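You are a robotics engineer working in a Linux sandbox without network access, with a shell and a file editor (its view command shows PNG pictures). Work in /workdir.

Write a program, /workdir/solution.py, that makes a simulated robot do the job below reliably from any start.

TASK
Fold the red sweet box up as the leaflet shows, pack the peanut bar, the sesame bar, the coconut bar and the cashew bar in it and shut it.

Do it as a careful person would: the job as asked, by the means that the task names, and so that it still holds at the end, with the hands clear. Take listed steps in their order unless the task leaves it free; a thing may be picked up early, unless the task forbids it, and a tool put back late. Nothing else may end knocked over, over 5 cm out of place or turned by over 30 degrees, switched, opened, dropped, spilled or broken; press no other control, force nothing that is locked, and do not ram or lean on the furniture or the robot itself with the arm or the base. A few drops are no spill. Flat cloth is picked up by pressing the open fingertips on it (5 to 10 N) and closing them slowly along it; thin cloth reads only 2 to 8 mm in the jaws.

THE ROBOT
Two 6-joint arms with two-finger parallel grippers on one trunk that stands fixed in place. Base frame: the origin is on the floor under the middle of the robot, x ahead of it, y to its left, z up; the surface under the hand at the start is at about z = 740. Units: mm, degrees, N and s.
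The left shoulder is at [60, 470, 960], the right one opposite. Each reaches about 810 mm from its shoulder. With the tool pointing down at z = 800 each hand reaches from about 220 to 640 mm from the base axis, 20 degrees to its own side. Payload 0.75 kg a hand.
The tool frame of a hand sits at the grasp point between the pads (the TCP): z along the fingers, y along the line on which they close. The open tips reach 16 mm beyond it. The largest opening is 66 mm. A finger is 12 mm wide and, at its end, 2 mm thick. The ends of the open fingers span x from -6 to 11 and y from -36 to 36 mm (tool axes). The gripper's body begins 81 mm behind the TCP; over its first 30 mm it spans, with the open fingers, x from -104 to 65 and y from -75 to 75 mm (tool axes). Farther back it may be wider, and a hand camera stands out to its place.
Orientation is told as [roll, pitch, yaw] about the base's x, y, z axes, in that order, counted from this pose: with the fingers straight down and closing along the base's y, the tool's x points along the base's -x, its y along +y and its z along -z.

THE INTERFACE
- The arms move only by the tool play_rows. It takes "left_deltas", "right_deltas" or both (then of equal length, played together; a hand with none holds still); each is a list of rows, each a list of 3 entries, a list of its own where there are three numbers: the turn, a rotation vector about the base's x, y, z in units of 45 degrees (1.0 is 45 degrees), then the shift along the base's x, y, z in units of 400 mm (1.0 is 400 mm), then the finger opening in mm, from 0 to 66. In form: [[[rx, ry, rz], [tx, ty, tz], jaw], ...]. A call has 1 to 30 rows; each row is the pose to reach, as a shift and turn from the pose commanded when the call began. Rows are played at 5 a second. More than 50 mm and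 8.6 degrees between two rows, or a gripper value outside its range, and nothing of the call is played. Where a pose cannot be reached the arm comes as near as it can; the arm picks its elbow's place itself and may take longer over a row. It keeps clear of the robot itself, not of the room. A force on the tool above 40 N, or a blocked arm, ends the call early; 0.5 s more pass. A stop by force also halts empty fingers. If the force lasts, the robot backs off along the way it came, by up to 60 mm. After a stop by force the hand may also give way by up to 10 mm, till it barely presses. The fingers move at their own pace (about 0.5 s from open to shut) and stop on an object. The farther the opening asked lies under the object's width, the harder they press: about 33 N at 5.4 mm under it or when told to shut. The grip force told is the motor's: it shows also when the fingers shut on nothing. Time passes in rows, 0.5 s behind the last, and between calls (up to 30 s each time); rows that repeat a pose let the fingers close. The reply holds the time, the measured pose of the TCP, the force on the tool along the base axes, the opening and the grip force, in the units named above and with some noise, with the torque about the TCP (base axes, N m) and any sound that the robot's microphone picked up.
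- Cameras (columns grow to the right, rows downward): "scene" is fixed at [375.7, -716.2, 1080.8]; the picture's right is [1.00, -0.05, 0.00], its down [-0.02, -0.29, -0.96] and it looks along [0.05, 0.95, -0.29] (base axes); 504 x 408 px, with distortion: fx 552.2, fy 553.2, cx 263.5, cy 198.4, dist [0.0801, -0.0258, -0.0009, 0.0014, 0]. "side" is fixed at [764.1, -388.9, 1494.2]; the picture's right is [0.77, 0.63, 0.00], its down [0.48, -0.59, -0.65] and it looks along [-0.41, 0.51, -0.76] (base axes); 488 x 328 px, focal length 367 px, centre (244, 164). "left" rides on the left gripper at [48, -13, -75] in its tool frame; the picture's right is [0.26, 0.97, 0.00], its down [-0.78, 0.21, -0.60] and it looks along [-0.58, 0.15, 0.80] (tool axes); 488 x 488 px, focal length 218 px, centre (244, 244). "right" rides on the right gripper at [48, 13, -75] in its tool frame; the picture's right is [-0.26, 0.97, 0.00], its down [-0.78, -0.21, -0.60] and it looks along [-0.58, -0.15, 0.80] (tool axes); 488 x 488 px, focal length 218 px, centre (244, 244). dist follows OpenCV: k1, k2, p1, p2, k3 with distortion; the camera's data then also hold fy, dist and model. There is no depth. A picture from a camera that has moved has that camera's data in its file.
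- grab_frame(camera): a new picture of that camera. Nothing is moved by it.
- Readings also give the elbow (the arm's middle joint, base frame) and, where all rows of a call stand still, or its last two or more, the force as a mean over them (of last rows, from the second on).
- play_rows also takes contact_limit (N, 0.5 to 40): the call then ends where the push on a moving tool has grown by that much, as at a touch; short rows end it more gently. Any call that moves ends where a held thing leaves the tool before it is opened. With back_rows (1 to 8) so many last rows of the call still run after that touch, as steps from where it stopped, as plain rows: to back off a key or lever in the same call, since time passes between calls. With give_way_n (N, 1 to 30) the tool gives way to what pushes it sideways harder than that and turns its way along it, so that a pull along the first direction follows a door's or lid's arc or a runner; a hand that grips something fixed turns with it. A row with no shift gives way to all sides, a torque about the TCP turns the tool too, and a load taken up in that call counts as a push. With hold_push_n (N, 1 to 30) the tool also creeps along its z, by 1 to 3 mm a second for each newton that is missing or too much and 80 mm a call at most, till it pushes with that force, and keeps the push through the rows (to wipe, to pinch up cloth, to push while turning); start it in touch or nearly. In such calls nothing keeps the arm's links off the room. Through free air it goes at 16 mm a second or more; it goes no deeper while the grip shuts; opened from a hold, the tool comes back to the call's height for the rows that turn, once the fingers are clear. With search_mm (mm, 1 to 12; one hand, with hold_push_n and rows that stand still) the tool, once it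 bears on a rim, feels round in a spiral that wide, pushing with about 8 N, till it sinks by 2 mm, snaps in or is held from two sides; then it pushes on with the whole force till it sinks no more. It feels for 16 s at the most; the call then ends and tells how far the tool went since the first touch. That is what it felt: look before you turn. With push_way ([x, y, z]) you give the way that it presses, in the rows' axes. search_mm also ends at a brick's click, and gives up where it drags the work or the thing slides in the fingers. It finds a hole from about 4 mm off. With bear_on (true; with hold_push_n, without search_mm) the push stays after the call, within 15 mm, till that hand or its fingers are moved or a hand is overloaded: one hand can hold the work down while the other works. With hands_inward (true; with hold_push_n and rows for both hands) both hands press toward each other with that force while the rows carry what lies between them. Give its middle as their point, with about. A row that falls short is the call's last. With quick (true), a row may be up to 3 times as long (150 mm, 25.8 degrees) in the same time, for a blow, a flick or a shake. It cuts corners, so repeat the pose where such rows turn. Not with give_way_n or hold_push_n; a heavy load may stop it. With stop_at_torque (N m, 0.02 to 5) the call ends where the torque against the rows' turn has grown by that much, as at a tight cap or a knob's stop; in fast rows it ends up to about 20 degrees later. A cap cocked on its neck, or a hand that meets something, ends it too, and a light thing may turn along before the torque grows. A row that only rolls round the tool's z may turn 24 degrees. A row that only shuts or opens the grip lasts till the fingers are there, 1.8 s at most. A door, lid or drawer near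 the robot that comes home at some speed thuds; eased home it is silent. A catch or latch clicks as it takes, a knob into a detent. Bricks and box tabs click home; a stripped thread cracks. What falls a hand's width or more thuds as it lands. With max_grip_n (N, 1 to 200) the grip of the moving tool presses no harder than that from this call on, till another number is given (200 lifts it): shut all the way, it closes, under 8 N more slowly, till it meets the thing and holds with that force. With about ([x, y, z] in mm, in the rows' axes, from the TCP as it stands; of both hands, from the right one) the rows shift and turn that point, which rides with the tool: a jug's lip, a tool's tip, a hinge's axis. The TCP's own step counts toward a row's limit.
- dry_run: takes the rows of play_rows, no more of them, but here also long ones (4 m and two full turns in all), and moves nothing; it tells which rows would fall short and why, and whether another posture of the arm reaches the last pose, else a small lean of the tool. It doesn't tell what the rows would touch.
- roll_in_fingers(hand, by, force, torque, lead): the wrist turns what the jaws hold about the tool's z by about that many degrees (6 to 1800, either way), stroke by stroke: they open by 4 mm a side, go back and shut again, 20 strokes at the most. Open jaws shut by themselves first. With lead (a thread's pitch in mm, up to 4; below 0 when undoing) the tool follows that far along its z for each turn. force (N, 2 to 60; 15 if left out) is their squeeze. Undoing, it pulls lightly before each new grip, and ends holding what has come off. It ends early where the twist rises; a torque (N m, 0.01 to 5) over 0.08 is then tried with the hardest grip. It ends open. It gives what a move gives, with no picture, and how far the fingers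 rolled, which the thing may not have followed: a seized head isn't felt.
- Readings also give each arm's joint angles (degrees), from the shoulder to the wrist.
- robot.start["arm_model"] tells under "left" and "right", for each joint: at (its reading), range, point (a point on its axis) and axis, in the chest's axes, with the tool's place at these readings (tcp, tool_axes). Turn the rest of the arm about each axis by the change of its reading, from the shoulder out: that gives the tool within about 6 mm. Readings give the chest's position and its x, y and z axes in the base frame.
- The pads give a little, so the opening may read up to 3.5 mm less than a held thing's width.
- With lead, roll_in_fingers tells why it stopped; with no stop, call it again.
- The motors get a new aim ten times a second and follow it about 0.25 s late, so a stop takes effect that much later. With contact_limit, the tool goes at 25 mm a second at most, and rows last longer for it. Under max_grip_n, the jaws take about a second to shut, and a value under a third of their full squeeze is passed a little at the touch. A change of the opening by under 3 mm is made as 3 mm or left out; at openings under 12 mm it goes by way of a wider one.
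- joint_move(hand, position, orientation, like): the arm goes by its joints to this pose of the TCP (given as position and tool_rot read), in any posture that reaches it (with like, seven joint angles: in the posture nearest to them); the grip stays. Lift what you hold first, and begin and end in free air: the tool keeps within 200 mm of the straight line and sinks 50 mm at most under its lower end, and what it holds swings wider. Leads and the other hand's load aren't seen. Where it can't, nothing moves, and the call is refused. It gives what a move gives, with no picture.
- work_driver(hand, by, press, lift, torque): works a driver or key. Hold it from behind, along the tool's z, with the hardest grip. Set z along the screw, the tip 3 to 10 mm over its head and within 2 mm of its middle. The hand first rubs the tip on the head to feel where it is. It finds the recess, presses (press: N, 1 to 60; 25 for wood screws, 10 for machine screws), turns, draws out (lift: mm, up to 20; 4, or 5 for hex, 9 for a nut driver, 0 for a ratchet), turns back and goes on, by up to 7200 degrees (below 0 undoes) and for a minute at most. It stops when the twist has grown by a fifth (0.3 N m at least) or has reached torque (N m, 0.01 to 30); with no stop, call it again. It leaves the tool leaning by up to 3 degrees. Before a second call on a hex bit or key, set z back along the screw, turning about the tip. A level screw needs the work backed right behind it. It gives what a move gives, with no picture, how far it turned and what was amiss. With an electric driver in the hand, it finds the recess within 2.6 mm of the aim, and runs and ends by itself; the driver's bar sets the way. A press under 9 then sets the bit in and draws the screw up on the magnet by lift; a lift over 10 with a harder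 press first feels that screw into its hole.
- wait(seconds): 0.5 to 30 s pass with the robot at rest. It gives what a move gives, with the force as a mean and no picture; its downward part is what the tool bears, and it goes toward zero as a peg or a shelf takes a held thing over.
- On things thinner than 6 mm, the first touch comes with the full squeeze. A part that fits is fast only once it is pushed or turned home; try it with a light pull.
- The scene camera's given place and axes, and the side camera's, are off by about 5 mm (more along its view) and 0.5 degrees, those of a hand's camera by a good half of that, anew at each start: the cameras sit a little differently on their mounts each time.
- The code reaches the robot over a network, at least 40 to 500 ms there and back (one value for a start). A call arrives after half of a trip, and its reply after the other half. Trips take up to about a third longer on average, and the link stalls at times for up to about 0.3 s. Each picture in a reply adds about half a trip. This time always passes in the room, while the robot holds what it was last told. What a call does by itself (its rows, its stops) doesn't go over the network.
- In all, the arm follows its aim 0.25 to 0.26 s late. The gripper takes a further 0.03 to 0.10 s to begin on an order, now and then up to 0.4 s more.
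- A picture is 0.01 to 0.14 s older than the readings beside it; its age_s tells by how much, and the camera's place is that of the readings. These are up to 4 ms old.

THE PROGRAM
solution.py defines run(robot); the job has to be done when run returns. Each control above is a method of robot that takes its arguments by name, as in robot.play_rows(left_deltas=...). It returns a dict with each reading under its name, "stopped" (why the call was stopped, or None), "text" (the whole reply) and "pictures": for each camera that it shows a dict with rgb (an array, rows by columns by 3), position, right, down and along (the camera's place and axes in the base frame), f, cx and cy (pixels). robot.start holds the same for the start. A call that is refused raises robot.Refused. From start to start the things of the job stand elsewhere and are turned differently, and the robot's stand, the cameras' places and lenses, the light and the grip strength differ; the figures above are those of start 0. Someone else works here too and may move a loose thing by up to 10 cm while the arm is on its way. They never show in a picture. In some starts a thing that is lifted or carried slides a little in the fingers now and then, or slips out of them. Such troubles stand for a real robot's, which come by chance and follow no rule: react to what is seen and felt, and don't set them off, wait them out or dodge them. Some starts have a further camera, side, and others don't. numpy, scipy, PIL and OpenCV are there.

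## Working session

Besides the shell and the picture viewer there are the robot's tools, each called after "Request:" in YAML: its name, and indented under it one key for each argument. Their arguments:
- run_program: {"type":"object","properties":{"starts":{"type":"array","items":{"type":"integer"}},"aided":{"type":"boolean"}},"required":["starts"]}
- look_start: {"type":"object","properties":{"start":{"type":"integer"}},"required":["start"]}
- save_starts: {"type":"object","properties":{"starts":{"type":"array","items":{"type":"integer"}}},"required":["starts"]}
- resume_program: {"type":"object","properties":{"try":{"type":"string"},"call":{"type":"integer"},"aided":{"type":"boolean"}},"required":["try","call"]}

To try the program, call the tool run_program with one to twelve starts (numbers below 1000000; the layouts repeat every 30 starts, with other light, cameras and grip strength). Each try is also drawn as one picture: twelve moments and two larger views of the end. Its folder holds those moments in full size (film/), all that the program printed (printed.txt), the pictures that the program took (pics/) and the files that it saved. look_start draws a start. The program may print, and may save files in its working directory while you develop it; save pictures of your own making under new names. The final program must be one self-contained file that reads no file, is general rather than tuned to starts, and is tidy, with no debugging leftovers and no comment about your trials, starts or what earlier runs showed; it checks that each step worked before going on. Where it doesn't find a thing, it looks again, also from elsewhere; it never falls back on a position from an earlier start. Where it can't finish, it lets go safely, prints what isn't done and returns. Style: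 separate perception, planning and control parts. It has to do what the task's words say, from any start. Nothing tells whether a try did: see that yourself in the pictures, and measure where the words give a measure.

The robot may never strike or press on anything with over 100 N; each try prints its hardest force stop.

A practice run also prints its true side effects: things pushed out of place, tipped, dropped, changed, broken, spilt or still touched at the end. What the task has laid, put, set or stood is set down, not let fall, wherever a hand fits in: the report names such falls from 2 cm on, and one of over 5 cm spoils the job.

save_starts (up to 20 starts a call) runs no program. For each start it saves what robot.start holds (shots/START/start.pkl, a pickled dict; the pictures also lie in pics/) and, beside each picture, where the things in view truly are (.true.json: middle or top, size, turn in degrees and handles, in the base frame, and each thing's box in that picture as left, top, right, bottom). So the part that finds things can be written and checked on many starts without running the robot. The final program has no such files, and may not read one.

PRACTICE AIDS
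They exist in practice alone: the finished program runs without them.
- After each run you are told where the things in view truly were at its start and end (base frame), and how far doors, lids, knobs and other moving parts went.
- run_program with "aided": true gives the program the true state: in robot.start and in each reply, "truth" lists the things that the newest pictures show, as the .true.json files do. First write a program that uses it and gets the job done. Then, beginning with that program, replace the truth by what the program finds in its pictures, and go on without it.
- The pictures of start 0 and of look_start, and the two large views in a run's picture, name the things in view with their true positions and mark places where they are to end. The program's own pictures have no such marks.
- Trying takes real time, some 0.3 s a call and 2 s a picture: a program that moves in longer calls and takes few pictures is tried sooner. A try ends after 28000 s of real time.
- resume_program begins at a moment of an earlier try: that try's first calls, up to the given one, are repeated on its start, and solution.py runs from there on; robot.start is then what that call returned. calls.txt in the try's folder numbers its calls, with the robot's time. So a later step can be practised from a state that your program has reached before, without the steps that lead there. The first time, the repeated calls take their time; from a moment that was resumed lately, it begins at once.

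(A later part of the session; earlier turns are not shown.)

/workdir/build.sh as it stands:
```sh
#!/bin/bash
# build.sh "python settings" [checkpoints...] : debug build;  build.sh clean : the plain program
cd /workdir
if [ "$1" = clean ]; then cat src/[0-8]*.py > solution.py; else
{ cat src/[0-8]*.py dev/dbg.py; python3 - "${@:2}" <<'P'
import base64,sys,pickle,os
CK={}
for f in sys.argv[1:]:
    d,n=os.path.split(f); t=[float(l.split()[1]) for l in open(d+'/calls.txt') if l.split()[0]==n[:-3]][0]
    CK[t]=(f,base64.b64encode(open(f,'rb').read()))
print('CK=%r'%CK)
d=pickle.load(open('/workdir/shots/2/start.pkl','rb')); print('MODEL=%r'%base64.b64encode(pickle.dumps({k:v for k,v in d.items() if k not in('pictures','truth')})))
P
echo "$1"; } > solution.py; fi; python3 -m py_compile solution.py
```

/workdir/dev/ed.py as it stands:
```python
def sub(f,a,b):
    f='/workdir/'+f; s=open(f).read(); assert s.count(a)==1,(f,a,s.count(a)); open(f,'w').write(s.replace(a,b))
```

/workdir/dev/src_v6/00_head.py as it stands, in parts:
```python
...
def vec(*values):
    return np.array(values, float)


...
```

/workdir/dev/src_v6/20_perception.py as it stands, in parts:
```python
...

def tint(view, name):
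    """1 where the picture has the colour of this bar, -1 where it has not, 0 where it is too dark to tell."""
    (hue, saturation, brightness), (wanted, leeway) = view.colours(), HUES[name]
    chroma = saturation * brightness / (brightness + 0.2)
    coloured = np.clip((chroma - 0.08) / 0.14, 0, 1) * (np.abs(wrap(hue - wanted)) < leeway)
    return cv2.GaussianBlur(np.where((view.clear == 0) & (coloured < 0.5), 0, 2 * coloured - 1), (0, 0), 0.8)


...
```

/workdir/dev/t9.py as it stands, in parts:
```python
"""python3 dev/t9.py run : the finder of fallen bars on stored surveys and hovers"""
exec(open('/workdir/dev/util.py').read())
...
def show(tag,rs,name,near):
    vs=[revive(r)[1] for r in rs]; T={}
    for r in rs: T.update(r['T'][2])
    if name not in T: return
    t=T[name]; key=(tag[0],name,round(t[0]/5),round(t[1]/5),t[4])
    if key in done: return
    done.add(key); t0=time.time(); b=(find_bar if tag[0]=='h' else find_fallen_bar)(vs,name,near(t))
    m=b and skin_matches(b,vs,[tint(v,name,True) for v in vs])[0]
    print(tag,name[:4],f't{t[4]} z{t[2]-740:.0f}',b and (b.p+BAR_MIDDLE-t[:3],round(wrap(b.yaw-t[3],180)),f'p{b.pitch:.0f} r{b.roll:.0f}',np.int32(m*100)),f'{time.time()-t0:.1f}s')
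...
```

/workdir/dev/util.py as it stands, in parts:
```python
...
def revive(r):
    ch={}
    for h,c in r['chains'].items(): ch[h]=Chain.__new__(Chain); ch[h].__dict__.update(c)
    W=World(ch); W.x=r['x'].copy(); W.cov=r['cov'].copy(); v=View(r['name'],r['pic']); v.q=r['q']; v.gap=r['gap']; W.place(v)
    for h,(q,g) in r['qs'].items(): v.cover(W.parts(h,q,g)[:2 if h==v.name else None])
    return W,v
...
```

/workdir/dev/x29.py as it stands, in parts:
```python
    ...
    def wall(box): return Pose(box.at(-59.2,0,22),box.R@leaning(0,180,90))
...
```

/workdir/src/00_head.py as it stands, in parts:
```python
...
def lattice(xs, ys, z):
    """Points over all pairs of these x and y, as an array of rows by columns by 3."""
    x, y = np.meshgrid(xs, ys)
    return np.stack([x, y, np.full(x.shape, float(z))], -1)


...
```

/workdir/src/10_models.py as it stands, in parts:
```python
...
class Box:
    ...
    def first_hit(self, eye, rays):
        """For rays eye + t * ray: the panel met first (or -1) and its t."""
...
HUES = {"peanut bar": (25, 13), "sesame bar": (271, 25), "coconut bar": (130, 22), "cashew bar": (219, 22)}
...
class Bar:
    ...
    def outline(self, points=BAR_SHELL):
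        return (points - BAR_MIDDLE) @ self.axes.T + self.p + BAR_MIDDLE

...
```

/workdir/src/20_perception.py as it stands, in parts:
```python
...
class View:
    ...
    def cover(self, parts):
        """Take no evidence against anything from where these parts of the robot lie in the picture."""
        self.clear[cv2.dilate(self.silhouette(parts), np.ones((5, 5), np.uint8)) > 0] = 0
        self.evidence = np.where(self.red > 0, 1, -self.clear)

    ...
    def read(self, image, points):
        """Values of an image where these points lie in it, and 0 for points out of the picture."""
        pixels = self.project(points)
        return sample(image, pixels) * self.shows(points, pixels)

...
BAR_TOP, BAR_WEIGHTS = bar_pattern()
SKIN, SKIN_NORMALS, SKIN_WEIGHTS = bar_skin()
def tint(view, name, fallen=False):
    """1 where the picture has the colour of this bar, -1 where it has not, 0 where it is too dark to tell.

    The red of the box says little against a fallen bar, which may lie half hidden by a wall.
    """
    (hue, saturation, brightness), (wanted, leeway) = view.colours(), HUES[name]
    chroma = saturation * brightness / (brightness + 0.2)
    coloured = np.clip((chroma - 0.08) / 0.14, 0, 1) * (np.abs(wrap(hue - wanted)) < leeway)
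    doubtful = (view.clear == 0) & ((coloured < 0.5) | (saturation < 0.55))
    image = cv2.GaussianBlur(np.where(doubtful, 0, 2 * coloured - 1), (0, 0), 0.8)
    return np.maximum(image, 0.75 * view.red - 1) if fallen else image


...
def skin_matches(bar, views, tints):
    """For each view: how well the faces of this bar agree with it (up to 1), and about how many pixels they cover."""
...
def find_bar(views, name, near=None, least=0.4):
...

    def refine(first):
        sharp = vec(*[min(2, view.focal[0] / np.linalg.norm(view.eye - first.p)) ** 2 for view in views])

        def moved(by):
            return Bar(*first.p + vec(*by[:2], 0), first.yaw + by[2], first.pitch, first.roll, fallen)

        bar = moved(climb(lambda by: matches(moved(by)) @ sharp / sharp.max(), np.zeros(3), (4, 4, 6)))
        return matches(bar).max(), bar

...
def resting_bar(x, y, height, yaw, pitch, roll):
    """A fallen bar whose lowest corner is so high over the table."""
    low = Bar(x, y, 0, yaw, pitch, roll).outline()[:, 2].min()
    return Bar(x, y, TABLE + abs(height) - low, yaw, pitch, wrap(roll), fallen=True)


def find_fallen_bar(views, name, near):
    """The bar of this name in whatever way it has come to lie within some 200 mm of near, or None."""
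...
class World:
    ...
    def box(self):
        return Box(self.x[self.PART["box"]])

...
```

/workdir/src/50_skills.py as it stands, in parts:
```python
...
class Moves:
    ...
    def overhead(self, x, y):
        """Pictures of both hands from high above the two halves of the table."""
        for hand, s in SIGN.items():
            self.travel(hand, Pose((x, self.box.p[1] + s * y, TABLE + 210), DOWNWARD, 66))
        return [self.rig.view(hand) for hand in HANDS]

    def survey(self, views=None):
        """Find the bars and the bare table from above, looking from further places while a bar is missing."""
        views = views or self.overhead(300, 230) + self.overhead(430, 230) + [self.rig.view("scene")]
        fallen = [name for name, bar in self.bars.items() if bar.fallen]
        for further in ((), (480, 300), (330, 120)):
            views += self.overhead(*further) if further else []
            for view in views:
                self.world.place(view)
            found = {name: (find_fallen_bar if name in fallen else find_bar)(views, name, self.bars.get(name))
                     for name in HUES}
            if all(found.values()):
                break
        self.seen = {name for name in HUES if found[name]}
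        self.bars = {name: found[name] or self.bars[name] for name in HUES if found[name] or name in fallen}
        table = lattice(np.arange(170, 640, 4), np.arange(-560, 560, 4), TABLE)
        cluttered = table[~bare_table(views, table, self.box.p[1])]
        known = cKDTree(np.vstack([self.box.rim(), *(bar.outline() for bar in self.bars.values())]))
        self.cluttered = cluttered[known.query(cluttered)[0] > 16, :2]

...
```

View /workdir/tmp/see.png

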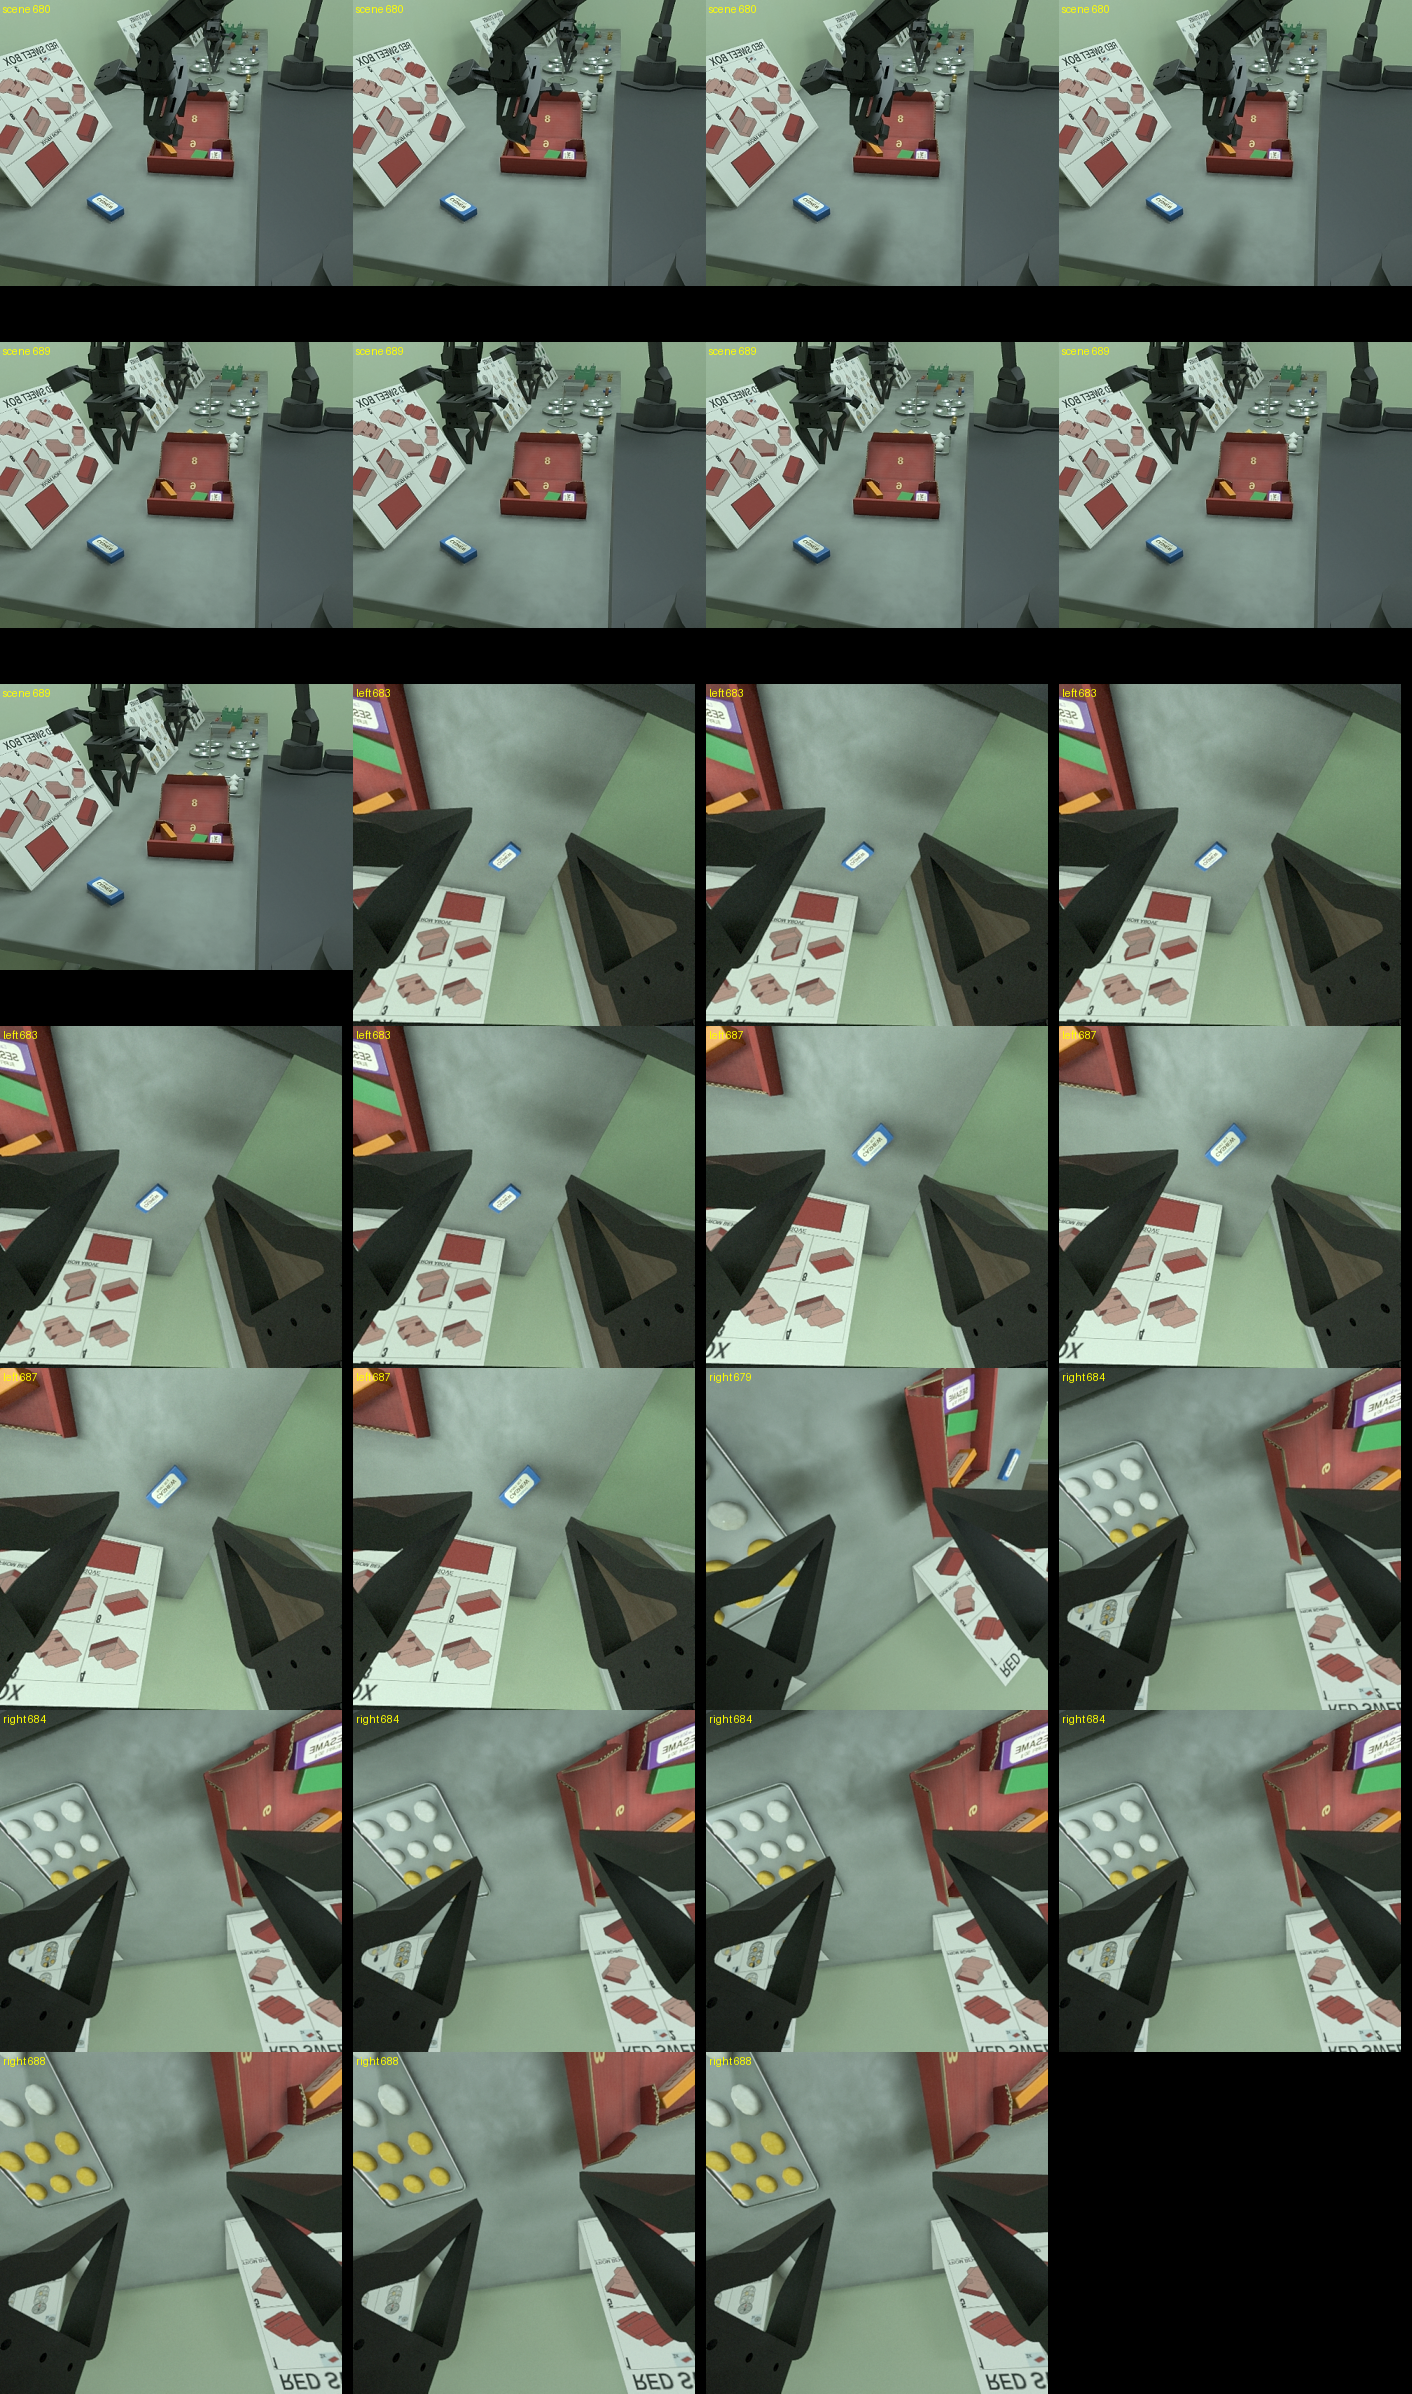

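```bash
cd /workdir && sed -n 1,116p src/20_perception.py; cat dev/ed.py; grep -n "find_bar\|find_fallen_bar\|tint(\|skin_matches" src/*.py dev/fake.py
```

```text
# ==================================================================== perception

class View:
    """One picture with its camera.  eye and R are moved to their best estimates by World."""

    def __init__(self, name, picture):
        self.name, self.rgb = name, picture["rgb"]
        self.eye = self.told_eye = np.array(picture["position"], float)
        self.R = self.told_R = squared_up(np.transpose([picture[k] for k in ("right", "down", "along")]))
        self.focal = vec(picture["f"], picture.get("fy") or picture["f"])
        self.centre = vec(picture["cx"], picture["cy"]) - 0.5
        self.dist = picture.get("dist")
        self.pixel = np.linalg.norm(self.eye - vec(370, 0, TABLE)) / self.focal[0]
        self.q = self.gap = None
        self.image = cv2.GaussianBlur(self.rgb.astype(np.float32), (0, 0), 0.7)
        r, g, b = cv2.split(self.image)
        self.size = vec(r.shape[1], r.shape[0])
        self.light = np.maximum(r, np.maximum(g, b))
        self.redness = r - np.maximum(g, b)
        self.red = ((self.redness > 0.22 * r + 4) & (g - b < 0.5 * self.redness)).astype(np.float32)
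        self.dark = 0.27 * np.percentile(self.light, 85)
        self.clear = np.float32(self.light > self.dark)
        self.evidence = np.where(self.red > 0, 1, -self.clear)
        around = cv2.morphologyEx(np.maximum(self.redness, 0), cv2.MORPH_CLOSE, np.ones((9, 9), np.uint8))
        self.groove = np.clip((around - self.redness) / (around + 10), 0, 1) * (around > 15)

    def silhouette(self, parts):
        """A mask of the convex solids that these clouds of points span."""
        mask = np.zeros(self.red.shape, np.uint8)
        for points in parts:
            pixels = self.project(points[(points - self.eye) @ self.R[:, 2] > 15])
            if len(pixels):
                cv2.fillConvexPoly(mask, cv2.convexHull(np.int32(pixels * 4)), 1, shift=2)
        return mask

    def cover(self, parts):
        """Take no evidence against anything from where these parts of the robot lie in the picture."""
        self.clear[cv2.dilate(self.silhouette(parts), np.ones((5, 5), np.uint8)) > 0] = 0
        self.evidence = np.where(self.red > 0, 1, -self.clear)

    def project(self, points):
        X = (points - self.eye) @ self.R
        depth = np.maximum(X[..., 2], 1e-3)
        x, y = X[..., 0] / depth, X[..., 1] / depth
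        if self.dist is not None:
            k1, k2, p1, p2, k3 = self.dist
            r2 = np.minimum(x * x + y * y, 1)
            k = 1 + r2 * (k1 + r2 * (k2 + r2 * k3))
            x, y = x * k + 2 * p1 * x * y + p2 * (r2 + 2 * x * x), y * k + p1 * (r2 + 2 * y * y) + 2 * p2 * x * y
        return np.stack([x, y], -1) * self.focal + self.centre

    def rays(self, pixels):
        x = (np.asarray(pixels, float) - self.centre) / self.focal
        if self.dist is not None and x.size:
            x = cv2.undistortPoints(x.reshape(-1, 1, 2), np.eye(3), vec(*self.dist)).reshape(x.shape)
        return np.concatenate([x, np.ones(x.shape[:-1] + (1,))], -1) @ self.R.T

    def shows(self, points, pixels, border=3):
        ahead = (points - self.eye) @ self.R[:, 2] > 25
        return ahead & (pixels > border).all(-1) & (pixels < self.size - 1 - border).all(-1)

    def read(self, image, points):
        """Values of an image where these points lie in it, and 0 for points out of the picture."""
        pixels = self.project(points)
        return sample(image, pixels) * self.shows(points, pixels)

    def colours(self):
        """Hue, saturation and brightness, all relative to the grey of the table."""
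        points = lattice(np.arange(220, 600, 12), np.arange(-420, 420, 12), TABLE).reshape(-1, 3)
        rgb = np.transpose([self.read(channel, points) for channel in cv2.split(self.image)])
        grey = rgb[(rgb.max(1) > 1.3 * self.dark) & (rgb.min(1) > 0.7 * rgb.max(1))]
        grey = np.median(grey, 0) if len(grey) > 5 else np.full(3, self.dark / 0.27)
        return cv2.split(cv2.cvtColor(np.float32(self.image / grey), cv2.COLOR_RGB2HSV))

    def slope(self, points, normals):
        """Pixels along each picture normal for a shift of each point by 1 mm along x, y, z."""
        X, n = (points - self.eye) @ self.R, normals * self.focal
        return np.c_[n / X[:, 2:], -(n * X[:, :2]).sum(1) / X[:, 2] ** 2] @ self.R.T


def sample(image, pixels):
    return map_coordinates(image, [pixels[..., 1], pixels[..., 0]], order=1, mode="nearest")


def across(view, points, tangents, inward):
    """Pixels of edge points, their picture normals pointing away from inward, and pixels per mm."""
    pixels = view.project(points)
    along = view.project(points + tangents) - pixels
    scale = np.linalg.norm(along, axis=1) + 1e-9
    normals = np.c_[along[:, 1], -along[:, 0]] / scale[:, None]
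    normals *= -np.sign(((view.project(inward) - pixels) * normals).sum(1))[:, None]
    return pixels, normals, scale


def steepest_fall(profiles, allowed, steps, least):
    """Where each profile (at half-pixel steps) falls most, and whether it falls enough."""
    fall, steps = profiles[:, 4:-8] - profiles[:, 8:-4], steps[6:-6]
    score = np.where(allowed, fall, 0) * (1 - 0.3 * (steps / steps[-1]) ** 2)
    rows, j = np.arange(len(score)), score.argmax(1)
    found = (score[rows, j] > least) & (j > 0) & (j < len(steps) - 1)
    j = np.clip(j, 1, len(steps) - 2)
    a, b, c = fall[rows, j - 1], fall[rows, j], fall[rows, j + 1]
    return steps[j] + 0.25 * np.clip((a - c) / np.minimum(a - 2 * b + c, -1e-6), -2, 2), found


def search_lines(pixels, normals, reach):
    steps = np.arange(-reach - 3, reach + 3.01, 0.5)
    return steps, pixels[:, None] + normals[:, None] * steps[None, :, None]


def in_sight(box, view, points):
    """Which of these points on the box the picture shows, unhidden by the box itself."""
    sight = points - view.eye
    unhidden = box.first_hit(view.eye, sight)[1] > 1 - 1.5 / np.linalg.norm(sight, axis=1)
    return unhidden & view.shows(points, view.project(points))

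def sub(f,a,b):
    f='/workdir/'+f; s=open(f).read(); assert s.count(a)==1,(f,a,s.count(a)); open(f,'w').write(s.replace(a,b))
src/20_perception.py:302:def tint(view, name, fallen=False):
src/20_perception.py:322:def skin_matches(bar, views, tints):
src/20_perception.py:333:def find_bar(views, name, near=None, least=0.4):
src/20_perception.py:336:    tints = [tint(view, name, fallen) for view in views]
src/20_perception.py:340:            return skin_matches(bar, views, tints)[0]
src/20_perception.py:379:def find_fallen_bar(views, name, near):
src/20_perception.py:381:    tints = [tint(view, name, fallen=True) for view in views]
src/20_perception.py:393:            return skin_matches(resting_bar(*numbers), views, tints).prod(0) @ weights - abs(numbers[2])
src/20_perception.py:402:        return np.linalg.norm(np.sort(np.r_[0, 0, skin_matches(bar, views, tints)[0]])[-3:]), bar
src/50_skills.py:137:        found = {name: find_bar(views, name, bar, 0.5) for name, bar in self.bars.items()}
src/50_skills.py:155:            found = {name: (find_fallen_bar if name in fallen else find_bar)(views, name, self.bars.get(name))
src/70_job.py:13:            found = find_bar([self.rig.view(grasp.hand), self.rig.view("scene")], name, bar)
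src/70_job.py:41:        found = find_bar(views[:1], name, carried, 0.25)
dev/fake.py:81:    def find_bar(views,name,near=None,least=0): b=my_bars()[name]; return b.facing((near or b).yaw)
```

```bash
cd /workdir && cp -r src dev/src_v7 && python3 - <<'E'
exec(open('dev/ed.py').read())
f='src/20_perception.py'
sub(f,'''def tint(view, name, fallen=False):
    """1 where the picture has the colour of this bar, -1 where it has not, 0 where it is too dark to tell.

    The red of the box says little against a fallen bar, which may lie half hidden by a wall.
    """
''','''def tint(view, name):
    """1 where the picture has the colour of this bar, -1 where it has not, 0 where it is too dark to tell."""
''')
sub(f,'''    image = cv2.GaussianBlur(np.where(doubtful, 0, 2 * coloured - 1), (0, 0), 0.8)
    return np.maximum(image, 0.75 * view.red - 1) if fallen else image
''','''    return cv2.GaussianBlur(np.where(doubtful, 0, 2 * coloured - 1), (0, 0), 0.8)


def box_depths(box, view):
    """For each pixel, how far the view sees before it meets the box."""
    rays = view.rays(lattice(*(np.arange(1, n, 3) for n in view.size), 0)[..., :2])
    depths = box.first_hit(view.eye, rays.reshape(-1, 3))[1].reshape(rays.shape[:2]) * np.linalg.norm(rays, axis=2)
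    return np.minimum(depths, 3000).repeat(3, 0).repeat(3, 1)
''')
s=open('/workdir/'+f).read()
a=s.index('def skin_matches'); b=s.index('    def refine(first):')
s=s[:a]+'''def skin_matches(bar, views, tints, depths):
    """For each view: how well the faces of this bar agree with it (up to 1), and about how many pixels they cover."""
    points, normals, rows = bar.outline(SKIN), SKIN_NORMALS @ bar.axes.T, []
    for view, image, depth in zip(views, tints, depths):
        sight = view.eye - points
        distance = np.linalg.norm(sight, axis=1)
        area = np.maximum(0, (sight * normals).sum(1)) / distance ** 3 * view.focal[0] ** 2
        unhidden = np.clip((view.read(depth, points) - distance) / 4 + 1, 0, 1)
        covered = area @ np.abs(SKIN_WEIGHTS) + 1e-9
        rows.append((view.read(image, points) * unhidden * area @ SKIN_WEIGHTS / covered, covered))
    return np.transpose(rows)


def find_bar(box, views, name, near=None, least=0.4):
    """The bar of this name as these views show it, or None; near is where it should lie, which is tried first."""
    fallen = bool(near and near.fallen)
    tints, depths = [tint(view, name) for view in views], [box_depths(box, view) for view in views if fallen]

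    def matches(bar):
        if fallen:
            return skin_matches(bar, views, tints, depths)[0]
        return vec(*[view.read(image, bar.outline(BAR_TOP)) @ BAR_WEIGHTS for view, image in zip(views, tints)])

'''+s[b:]
open('/workdir/'+f,'w').write(s)
sub(f,'''def find_fallen_bar(views, name, near):''','''def find_fallen_bar(box, views, name, near):''')
sub(f,'''    tints = [tint(view, name, fallen=True) for view in views]
''','''    tints, depths = [tint(view, name) for view in views], [box_depths(box, view) for view in views]
''')
sub(f,'skin_matches(resting_bar(*numbers), views, tints).prod','skin_matches(resting_bar(*numbers), views, tints, depths).prod')
sub(f,'skin_matches(bar, views, tints)[0]])[-3:])','skin_matches(bar, views, tints, depths)[0]])[-3:])')
f='src/50_skills.py'
sub(f,'find_bar(views, name, bar, 0.5)','find_bar(self.box, views, name, bar, 0.5)')
sub(f,'''            found = {name: (find_fallen_bar if name in fallen else find_bar)(views, name, self.bars.get(name))
                     for name in HUES}''','''            finders = {name: find_fallen_bar if name in fallen else find_bar for name in HUES}
            found = {name: find(self.box, views, name, self.bars.get(name)) for name, find in finders.items()}''')
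sub(f,'''        views = views or self.overhead(300, 230) + self.overhead(430, 230) + [self.rig.view("scene")]
''','''        if not views:
            views = self.overhead(430, 230) + self.overhead(300, 230) + self.overhead(280, 110) + [self.rig.view("scene")]
''')
sub(f,'for further in ((), (480, 300), (330, 120)):','for further in ((), (480, 300), (370, 120)):')
f='src/70_job.py'
sub(f,'find_bar([self.rig.view(grasp.hand)','find_bar(self.box, [self.rig.view(grasp.hand)')
sub(f,'find_bar(views[:1]','find_bar(self.box, views[:1]')
sub('dev/fake.py','def find_bar(views,','def find_bar(box,views,')
sub('dev/t9.py',"vs=[revive(r)[1] for r in rs]; T={}","vs=[revive(r)[1] for r in rs]; B=revive(rs[-1])[0].box; T={}")
sub('dev/t9.py',"find_fallen_bar)(vs,","find_fallen_bar)(B,vs,")
sub('dev/t9.py',"[tint(v,name,True) for v in vs])","[tint(v,name) for v in vs],[box_depths(B,v) for v in vs])")
E
head -12 dev/util.py | cut -c1-200; export OMP_NUM_THREADS=1; (python3 dev/t9.py 062 pean coco cash > tmp/a.txt 2>&1 & for r in 059 060 061; do python3 dev/t9.py $r pean sesa; done > tmp/b.txt 2>&1; wait); cat tmp/a.txt; echo; grep survey tmp/b.txt
```

```text
import sys,pickle,glob,json,time,os
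sys.path.insert(0,'/workdir')
from mont import mont
for _f in sorted(glob.glob('/workdir/src/[0-8]*.py')): exec(compile(open(_f).read(),_f,'exec'))
np.set_printoptions(precision=2,suppress=True,linewidth=220)
K6=[0,1,3,4,5,6]
def draw(box,v,scale=1,gamma=0.8):
    im=cv2.resize((255*(v.rgb/255.)**gamma).astype(np.uint8),None,fx=scale,fy=scale).copy(); k=RIM[:,0].astype(int)
    n=box.axes[k][:,:,2]; P=np.einsum('nij,nj->ni',box.axes[k][:,:,:2],RIM[:,1:3])+box.origins[k]; P=P+n*CARD*(((v.eye-P)*n).sum(1)>0)[:,None]
    vis=(box.first_hit(v.eye,P-v.eye)[1]>1-2/np.linalg.norm(P-v.eye,axis=1))&((P-v.eye)@v.R[:,2]>20)
    for p in (v.project(P[vis])+.5)*scale-.5: cv2.circle(im,(int(round(p[0])),int(round(p[1]))),max(0,int(scale)-1),(0,255,255),-1)
    return im
survey 559 pean t90 z20 (array([ 1., -2., -2.]), 0, 'p0 r-90', array([29,  7, 52, 37, 49], dtype=int32)) 2.3s
survey 559 coco t0 z8 (array([2., 1., 2.]), 0, 'p0 r0', array([78,  0, 86,  0, 71], dtype=int32)) 3.7s
survey 559 cash t0 z8 (array([1., 1., 2.]), 0, 'p0 r0', array([77,  0, 88,  0, 80], dtype=int32)) 2.3s
hover 559 pean t90 z20 None 0.1s
survey 582 pean t92 z20 (array([ 3., -1.,  4.]), 0, 'p-8 r-101', array([11,  3, 61, 42, 58], dtype=int32)) 2.1s
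hover 582 pean t92 z20 None 0.1s
survey 608 pean t90 z20 (array([-1.,  3., -2.]), 0, 'p0 r-90', array([65, 52, 11, 22, 49], dtype=int32)) 2.4s
hover 622 pean t90 z20 None 0.1s
survey 646 pean t90 z20 (array([-0., -4., -2.]), -2, 'p0 r-90', array([64, 25, 15, 31, 52], dtype=int32)) 2.0s
hover 646 sesa t0 z8 (array([-0., -1.,  0.]), 0, 'p0 r0', array([96, 18], dtype=int32)) 0.2s
hover 666 coco t0 z8 (array([ 1., -1.,  0.]), 0, 'p0 r0', array([95, 63], dtype=int32)) 0.2s
survey 689 coco t180 z11 (array([-0.,  9.,  6.]), 5, 'p-8 r168', array([47, 50,  0,  0, 17], dtype=int32)) 16.7s
hover 689 coco t180 z11 None 0.1s
hover 756 cash t0 z8 (array([2., 0., 0.]), -1, 'p0 r0', array([96, 75], dtype=int32)) 0.2s
survey 781 cash t47 z35 (array([ 2., -2., -2.]), 3, 'p24 r43', array([25,  8, 42, 34, 41], dtype=int32)) 11.8s
hover 781 cash t47 z35 None 0.1s
survey 805 pean t108 z22 (array([-0., -2., -0.]), -4, 'p4 r-103', array([74, 35, 22, 42, 24], dtype=int32)) 2.7s
survey 805 cash t34 z30 (array([ 2., -2., -1.]), -1, 'p20 r27', array([36, 10, 46, 36, 35], dtype=int32)) 11.6s

survey 566 pean t0 z8 (array([-1.,  1.,  2.]), 0, 'p0 r0', array([ 0, 77,  0, 22,  0,  0,  0,  0, 89], dtype=int32)) 4.9s
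survey 566 sesa t0 z8 (array([-0., -1.,  2.]), -1, 'p0 r0', array([ 0, 59,  0, 70, 40,  0, 70,  0, 58], dtype=int32)) 5.2s
survey 673 pean t0 z11 (array([ 2.,  3., -1.]), 0, 'p0 r0', array([37, 36, 35, 48, 17], dtype=int32)) 5.6s
survey 709 sesa t0 z11 None 20.3s
survey 762 sesa t0 z11 (array([ 0.,  1., -1.]), -1, 'p0 r0', array([31, 32,  0,  0, 12,  0,  0, 65, 74], dtype=int32)) 5.5s
survey 556 pean t0 z8 (array([-1.,  1.,  2.]), -1, 'p0 r0', array([ 0, 81,  0,  0, 65], dtype=int32)) 2.8s
survey 556 sesa t0 z8 (array([-0., -1.,  2.]), -1, 'p0 r0', array([ 0, 59,  0, 69, 41], dtype=int32)) 3.2s
survey 557 pean t90 z20 (array([ 6., -8.,  4.]), 2, 'p-7 r103', array([ 9,  0, 58, 31, 55], dtype=int32)) 2.3s
survey 557 sesa t0 z8 (array([-0., -1.,  2.]), -1, 'p0 r0', array([ 0, 58,  0, 67, 39], dtype=int32)) 2.9s
survey 634 pean t90 z20 (array([ 5., -9.,  6.]), -3, 'p-13 r88', array([47, 10, 36, 34, 72], dtype=int32)) 4.4s
survey 658 pean t90 z20 (array([ 5.,  2., 11.]), -3, 'p13 r97', array([59, 38, 31, 26, 42], dtype=int32)) 2.3s
```

```bash
cd /workdir && python3 - <<'E'
exec(open('dev/ed.py').read())
f='src/20_perception.py'
sub(f,"covered = area @ np.abs(SKIN_WEIGHTS) + 1e-9","covered = area * (0.4 + 0.6 * unhidden) @ np.abs(SKIN_WEIGHTS) + 1e-9")
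E
export OMP_NUM_THREADS=1; (python3 dev/t9.py 062 pean coco cash > tmp/a.txt 2>&1 & for r in 059 061; do python3 dev/t9.py $r pean sesa; done > tmp/b.txt 2>&1; wait); grep -h survey tmp/a.txt tmp/b.txt | sed 's/array//g; s/, dtype=int32//'; ./fk.sh 16,18,20,21,23 25,26,27,29 | cut -c1-170
```

```text
survey 559 pean t90 z20 (([ 1., -2., -2.]), 0, 'p0 r-90', ([30,  8, 68, 57, 64])) 2.3s
survey 559 coco t0 z8 (([2., 1., 2.]), 0, 'p0 r0', ([78,  0, 86,  0, 71])) 3.9s
survey 559 cash t0 z8 (([1., 1., 2.]), 0, 'p0 r0', ([77,  0, 88,  0, 80])) 2.5s
survey 582 pean t92 z20 (([ 3., -1.,  4.]), 0, 'p-8 r-101', ([12,  4, 79, 64, 71])) 2.3s
survey 608 pean t90 z20 (([-1.,  3., -2.]), 0, 'p0 r-90', ([68, 60, 20, 41, 62])) 2.5s
survey 646 pean t90 z20 (([-0., -4., -2.]), -2, 'p0 r-90', ([70, 27, 25, 46, 61])) 2.1s
survey 689 coco t180 z11 (([-0.,  9.,  6.]), 5, 'p-8 r168', ([63, 66,  0,  0, 29])) 2.3s
survey 781 cash t47 z35 (([ 2., -2., -2.]), 3, 'p24 r43', ([26,  9, 57, 50, 53])) 2.6s
survey 805 pean t108 z22 (([-0., -2., -0.]), -4, 'p4 r-103', ([82, 37, 40, 61, 27])) 2.8s
survey 805 cash t34 z30 (([ 2., -2., -1.]), -1, 'p20 r27', ([40, 11, 64, 54, 49])) 2.6s
survey 566 pean t0 z8 (([-1.,  1.,  2.]), 0, 'p0 r0', ([ 0, 77,  0, 40,  0,  0,  0,  0, 89])) 5.2s
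survey 566 sesa t0 z8 (([-0., -1.,  2.]), -1, 'p0 r0', ([ 0, 59,  0, 70, 40,  0, 70,  0, 58])) 5.6s
survey 673 pean t0 z11 (([ 2.,  3., -1.]), 0, 'p0 r0', ([43, 39, 48, 67, 28])) 2.7s
survey 709 sesa t0 z11 None 21.2s
survey 762 sesa t0 z11 (([ 0.,  1., -1.]), -1, 'p0 r0', ([48, 39,  0,  0, 20,  0,  0, 68, 77])) 5.4s
survey 557 pean t90 z20 (([ 6., -8.,  4.]), 2, 'p-7 r103', ([10,  1, 75, 47, 65])) 2.3s
survey 557 sesa t0 z8 (([-0., -1.,  2.]), -1, 'p0 r0', ([ 0, 58,  0, 67, 39])) 2.9s
survey 634 pean t90 z20 (([ 6., -4.,  4.]), 0, 'p8 r104', ([47, 11, 61, 45, 57])) 2.2s
survey 658 pean t90 z20 (([ 5.,  2., 11.]), -3, 'p13 r97', ([65, 43, 51, 47, 50])) 2.3s
16 p 2 drags 1 carry 2 ['END n=607 t=1313 cpu=21'] [] 
18 p 2 drags 1 carry 2 ['END n=608 t=1319 cpu=21'] [] 
20 p 3 drags 1 carry 2 ['END n=625 t=1345 cpu=22'] [] 
21 p 1 drags 1 carry 2 ['END n=592 t=1304 cpu=20'] [] 
23 p 2 drags 1 carry 2 ['END n=607 t=1322 cpu=22'] [] 
25 p 2 drags 1 carry 2 ['END n=607 t=1316 cpu=21'] [] 
26 p 2 drags 1 carry 2 ['END n=607 t=1312 cpu=21'] [] 
27 p 2 drags 0 carry 2 ['END n=591 t=1293 cpu=21'] [] 
29 p 2 drags 0 carry 2 ['END n=590 t=1287 cpu=20'] [] 
('lock_front', 'approach', 'left', 'hand') 9 starts; worst [(-2, '16'), (-2, '18'), (-2, '20')]
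('lock_front', 'leave', 'left', 'hand') 9 starts; worst [(-13, '16'), (-13, '18'), (-13, '20')]
('move_bar', 'lay_down', 'left', 'bar') 7 starts; worst [(-4, '16'), (-4, '18'), (-4, '26')]
('move_bar', 'lay_down', 'right', 'bar') 2 starts; worst [(-4, '20'), (-4, '27'), (-3, '20')]
('move_bar', 'move_bar', 'left', 'bar') 9 starts; worst [(-4, '16'), (-4, '18'), (-4, '20')]
('move_bar', 'move_bar', 'right', 'bar') 9 starts; worst [(-4, '16'), (-4, '18'), (-4, '20')]
('park', 'move_bar', 'left', 'bar') 8 starts; worst [(-4, '16'), (-4, '18'), (-4, '20')]
('park', 'move_bar', 'right', 'bar') 6 starts; worst [(-4, '18'), (-4, '20'), (-4, '25')]
```

```bash
cd /workdir && ./build.sh "D.override=0; D.verbose=2; D.limit=3600"
```

```text
(no output)
```

Request:
run_program:
  starts: [46,48,50,51,53,55,56,57,59,62,70,74]
  aided: true

```text
start 46: the program ran to its end; ended at 1487 s after 783 calls; force stops 1, the hardest at 40 N; side effects: none; picture: runs/063_start46/film.png
truly, at the start (base frame, mm): red sweet box middle [354.0, 118.0, 741.0], turned -117.0 degrees; peanut bar middle [350.0, 354.0, 748.0], turned -126.0 degrees; red sweet box inside top [356.0, 118.0, 743.0], turned -117.0 degrees; sesame bar middle [484.0, 291.0, 748.0], turned -177.0 degrees; coconut bar middle [344.0, -213.0, 748.0], turned 170.0 degrees; cashew bar middle [346.0, -130.0, 748.0], turned -176.0 degrees; red sweet box right back ear middle [373.0, -28.0, 741.0], turned to 0.0 degrees (shut 90.0, open 0.0); red sweet box right side middle [299.0, 9.0, 741.0], turned to 0.0 degrees (shut 90.0, open 0.0); red sweet box left front ear middle [333.0, 265.0, 741.0], turned to -0.0 degrees (shut 90.0, open 0.0); red sweet box left side middle [409.0, 227.0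, 741.0], turned to 0.0 degrees (shut 90.0, open 0.0); red sweet box right lid wing middle [450.0, -55.0, 741.0], turned to 0.0 degrees (shut 90.0, open 0.0); red sweet box back wall middle [429.0, 81.0, 741.0], turned to -0.0 degrees (shut 90.0, open 0.0); red sweet box right front ear middle [224.0, 47.0, 741.0], turned to -0.0 degrees (shut 90.0, open 0.0); red sweet box left back ear middle [483.0, 190.0, 741.0], turned to 0.0 degrees (shut 90.0, open 0.0); red sweet box lid middle [498.0, 46.0, 741.0], turned to -0.0 degrees (shut 90.0, open 0.0); white dumpling middle [378.0, 514.0, 759.0], turned 52.0 degrees
truly, at the end (base frame, mm): red sweet box middle [335.0, -2.0, 741.0], turned -6.0 degrees; peanut bar middle [399.0, -6.0, 751.0], turned -95.0 degrees; red sweet box inside top [336.0, 0.0, 743.0], turned -6.0 degrees; sesame bar middle [268.0, 9.0, 751.0], turned -100.0 degrees; coconut bar middle [362.0, -1.0, 751.0], turned 88.0 degrees; cashew bar middle [314.0, -1.0, 751.0], turned -96.0 degrees; red sweet box wall top middle [329.0, -61.0, 783.0], turned to 89.0 degrees (shut 90.0, open 0.0); red sweet box front wall middle [329.0, -64.0, 762.0], turned to 89.2 degrees (shut 90.0, open 0.0); red sweet box back wall middle [342.0, 62.0, 762.0], turned to 87.1 degrees (shut 90.0, open 0.0); red sweet box inner wall middle [330.0, -57.0, 763.0], turned to 90.1 degrees (shut 90.0, open 0.0); red sweet box right front ear middle [405.0, -69.0, 762.0], turned to 89.5 degrees (shut 90.0, open 0.0); red sweet box lid flap middle [330.0, -53.0, 762.0], turned to 84.6 degrees (shut 90.0, open 0.0); red sweet box left back ear middle [264.0, 66.0, 762.0], turned to 89.3 degrees (shut 90.0, open 0.0); red sweet box left front ear middle [254.0, -53.0, 762.0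], turned to 89.5 degrees (shut 90.0, open 0.0); red sweet box right back ear middle [420.0, 49.0, 762.0], turned to 89.3 degrees (shut 90.0, open 0.0); red sweet box lid middle [336.0, 5.0, 780.0], turned to 94.9 degrees (shut 90.0, open 0.0)
truly, parts that move: red sweet box right back ear turns from 90 (shut) to 0 (open) degrees: 0 at the start, -26.1 to 135 on the way, 89.3 at the end; red sweet box right side turns from 90 (shut) to 0 (open) degrees: 0 at the start, 0 to 145.3 on the way, 89.4 at the end; red sweet box left front ear turns from 90 (shut) to 0 (open) degrees: -0 at the start, -35.4 to 135.8 on the way, 89.5 at the end; red sweet box left side turns from 90 (shut) to 0 (open) degrees: 0 at the start, 0 to 148.2 on the way, 89.4 at the end; red sweet box right lid wing turns from 90 (shut) to 0 (open) degrees: 0 at the start, -0.2 to 164.1 on the way, 94.2 at the end; red sweet box back wall turns from 90 (shut) to 0 (open) degrees: -0 at the start, -0.3 to 90.7 on the way, 87.1 at the end; red sweet box right front ear turns from 90 (shut) to 0 (open) degrees: -0 at the start, -26.1 to 135.8 on the way, 89.5 at the end; red sweet box left back ear turns from 90 (shut) to 0 (open) degrees: 0 at the start, -35.4 to 136.2 on the way, 89.3 at the end

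start 48: the program ran to its end; ended at 1630 s after 710 calls; force stops 0; side effects: none; picture: runs/063_start48/film.png
truly, at the start (base frame, mm): red sweet box middle [377.0, 71.0, 742.0], turned -105.0 degrees; peanut bar middle [356.0, 250.0, 750.0], turned 42.0 degrees; red sweet box inside top [379.0, 71.0, 743.0], turned -105.0 degrees; sesame bar middle [327.0, 336.0, 748.0], turned -171.0 degrees; coconut bar middle [567.0, -181.0, 748.0], turned 64.0 degrees; cashew bar middle [423.0, -250.0, 748.0], turned 42.0 degrees; red sweet box left front ear middle [328.0, 211.0, 741.0], turned to 0.0 degrees (shut 90.0, open 0.0); red sweet box left side middle [410.0, 189.0, 741.0], turned to -0.0 degrees (shut 90.0, open 0.0); red sweet box front wall middle [297.0, 93.0, 742.0], turned to 0.0 degrees (shut 90.0, open 0.0); red sweet box left back ear middle [489.0, 167.0, 742.0], turned to 0.0 degrees (shut 90.0, open 0.0); red sweet box wall top middle [274.0, 99.0, 742.0], turned to -0.0 degrees (shut 90.0, open 0.0); red sweet box inner wall middle [252.0, 106.0, 742.0], turned to -0.0 degrees (shut 90.0, open 0.0); red sweet box back wall middle [458.0, 49.0, 742.0], turned to -0.0 degrees (shut 90.0, open 0.0); white dumpling middle [320.0, 462.0, 759.0], turned -51.0 degrees; red sweet box left lid wing middle [565.0, 136.0, 742.0], turned to 0.0 degrees (shut 90.0, open 0.0); white dumpling middle [378.0, 464.0, 759.0], turned 52.0 degrees
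truly, at the end (base frame, mm): red sweet box middle [341.0, 2.0, 741.0], turned -6.0 degrees; peanut bar middle [406.0, -1.0, 751.0], turned -97.0 degrees; red sweet box inside top [342.0, 3.0, 743.0], turned -6.0 degrees; sesame bar middle [277.0, 10.0, 751.0], turned 82.0 degrees; coconut bar middle [367.0, 1.0, 751.0], turned 85.0 degrees; cashew bar middle [322.0, 7.0, 751.0], turned 83.0 degrees; red sweet box wall top middle [335.0, -58.0, 783.0], turned to 88.3 degrees (shut 90.0, open 0.0); red sweet box back wall middle [348.0, 65.0, 762.0], turned to 87.0 degrees (shut 90.0, open 0.0); red sweet box front wall middle [335.0, -61.0, 762.0], turned to 89.2 degrees (shut 90.0, open 0.0); red sweet box left back ear middle [270.0, 69.0, 762.0], turned to 89.3 degrees (shut 90.0, open 0.0); red sweet box inner wall middle [335.0, -54.0, 763.0], turned to 90.7 degrees (shut 90.0, open 0.0); red sweet box lid flap middle [336.0, -49.0, 763.0], turned to 84.7 degrees (shut 90.0, open 0.0); red sweet box right front ear middle [410.0, -66.0, 762.0], turned to 89.5 degrees (shut 90.0, open 0.0); red sweet box left front ear middle [259.0, -49.0, 762.0], turned to 89.5 degrees (shut 90.0, open 0.0); red sweet box right back ear middle [426.0, 52.0, 762.0], turned to 89.3 degrees (shut 90.0, open 0.0); red sweet box lid middle [342.0, 9.0, 781.0], turned to 94.7 degrees (shut 90.0, open 0.0)
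truly, parts that move: red sweet box left front ear turns from 90 (shut) to 0 (open) degrees: 0 at the start, -38 to 135.7 on the way, 89.5 at the end; red sweet box left side turns from 90 (shut) to 0 (open) degrees: -0 at the start, -0 to 148.8 on the way, 89.4 at the end; red sweet box front wall turns from 90 (shut) to 0 (open) degrees: 0 at the start, -0.1 to 90.8 on the way, 89.2 at the end; red sweet box left back ear turns from 90 (shut) to 0 (open) degrees: 0 at the start, -37.9 to 135.8 on the way, 89.3 at the end; red sweet box wall top turns from 90 (shut) to 0 (open) degrees: -0 at the start, -0 to 93.9 on the way, 88.3 at the end; red sweet box inner wall turns from 90 (shut) to 0 (open) degrees: -0 at the start, -0 to 127.5 on the way, 90.7 at the end; red sweet box back wall turns from 90 (shut) to 0 (open) degrees: -0 at the start, -0.2 to 90.7 on the way, 87 at the end; red sweet box left lid wing turns from 90 (shut) to 0 (open) degrees: 0 at the start, -0.1 to 164.8 on the way, 96.8 at the end

start 50: the program ran to its end; ended at 1541 s after 746 calls; force stops 0; side effects: none; picture: runs/063_start50/film.png
truly, at the start (base frame, mm): red sweet box middle [349.0, -66.0, 741.0], turned -91.0 degrees; peanut bar middle [324.0, 150.0, 748.0], turned 127.0 degrees; red sweet box inside top [351.0, -66.0, 743.0], turned -91.0 degrees; sesame bar middle [482.0, 143.0, 748.0], turned 12.0 degrees; coconut bar middle [248.0, -299.0, 748.0], turned 162.0 degrees; cashew bar middle [486.0, -267.0, 748.0], turned -126.0 degrees; red sweet box right side middle [347.0, -188.0, 741.0], turned to 0.0 degrees (shut 90.0, open 0.0); red sweet box right back ear middle [429.0, -189.0, 741.0], turned to 0.0 degrees (shut 90.0, open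 0.0); red sweet box right front ear middle [262.0, -186.0, 741.0], turned to -0.0 degrees (shut 90.0, open 0.0); red sweet box left side middle [352.0, 56.0, 741.0], turned to 0.0 degrees (shut 90.0, open 0.0); red sweet box left front ear middle [267.0, 58.0, 741.0], turned to -0.0 degrees (shut 90.0, open 0.0); red sweet box left back ear middle [435.0, 54.0, 741.0], turned to 0.0 degrees (shut 90.0, open 0.0); red sweet box right lid wing middle [511.0, -181.0, 741.0], turned to 0.0 degrees (shut 90.0, open 0.0); red sweet box back wall middle [433.0, -68.0, 741.0], turned to -0.0 degrees (shut 90.0, open 0.0); red sweet box front wall middle [266.0, -64.0, 741.0], turned to -0.0 degrees (shut 90.0, open 0.0); red sweet box wall top middle [242.0, -63.0, 741.0], turned to -0.0 degrees (shut 90.0, open 0.0)
truly, at the end (base frame, mm): red sweet box middle [340.0, 0.0, 741.0], turned -174.0 degrees; peanut bar middle [404.0, 7.0, 751.0], turned -82.0 degrees; red sweet box inside top [340.0, -2.0, 743.0], turned -174.0 degrees; sesame bar middle [274.0, -15.0, 751.0], turned -84.0 degrees; coconut bar middle [367.0, 2.0, 751.0], turned 95.0 degrees; cashew bar middle [321.0, -3.0, 751.0], turned -84.0 degrees; red sweet box wall top middle [333.0, 59.0, 783.0], turned to 87.8 degrees (shut 90.0, open 0.0); red sweet box front wall middle [333.0, 62.0, 762.0], turned to 89.2 degrees (shut 90.0, open 0.0); red sweet box back wall middle [347.0, -64.0, 762.0], turned to 87.0 degrees (shut 90.0, open 0.0); red sweet box inner wall middle [334.0, 55.0, 763.0], turned to 91.3 degrees (shut 90.0, open 0.0); red sweet box lid flap middle [334.0, 50.0, 765.0], turned to 85.8 degrees (shut 90.0, open 0.0); white dumpling middle [328.0, 364.0, 759.0], turned 52.0 degrees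; red sweet box right back ear middle [269.0, -68.0, 762.0], turned to 89.3 degrees (shut 90.0, open 0.0); red sweet box left front ear middle [409.0, 67.0, 762.0], turned to 89.5 degrees (shut 90.0, open 0.0); white dumpling middle [270.0, 362.0, 759.0], turned -51.0 degrees; yellow dumpling middle [386.0, 362.0, 759.0], turned 123.0 degrees
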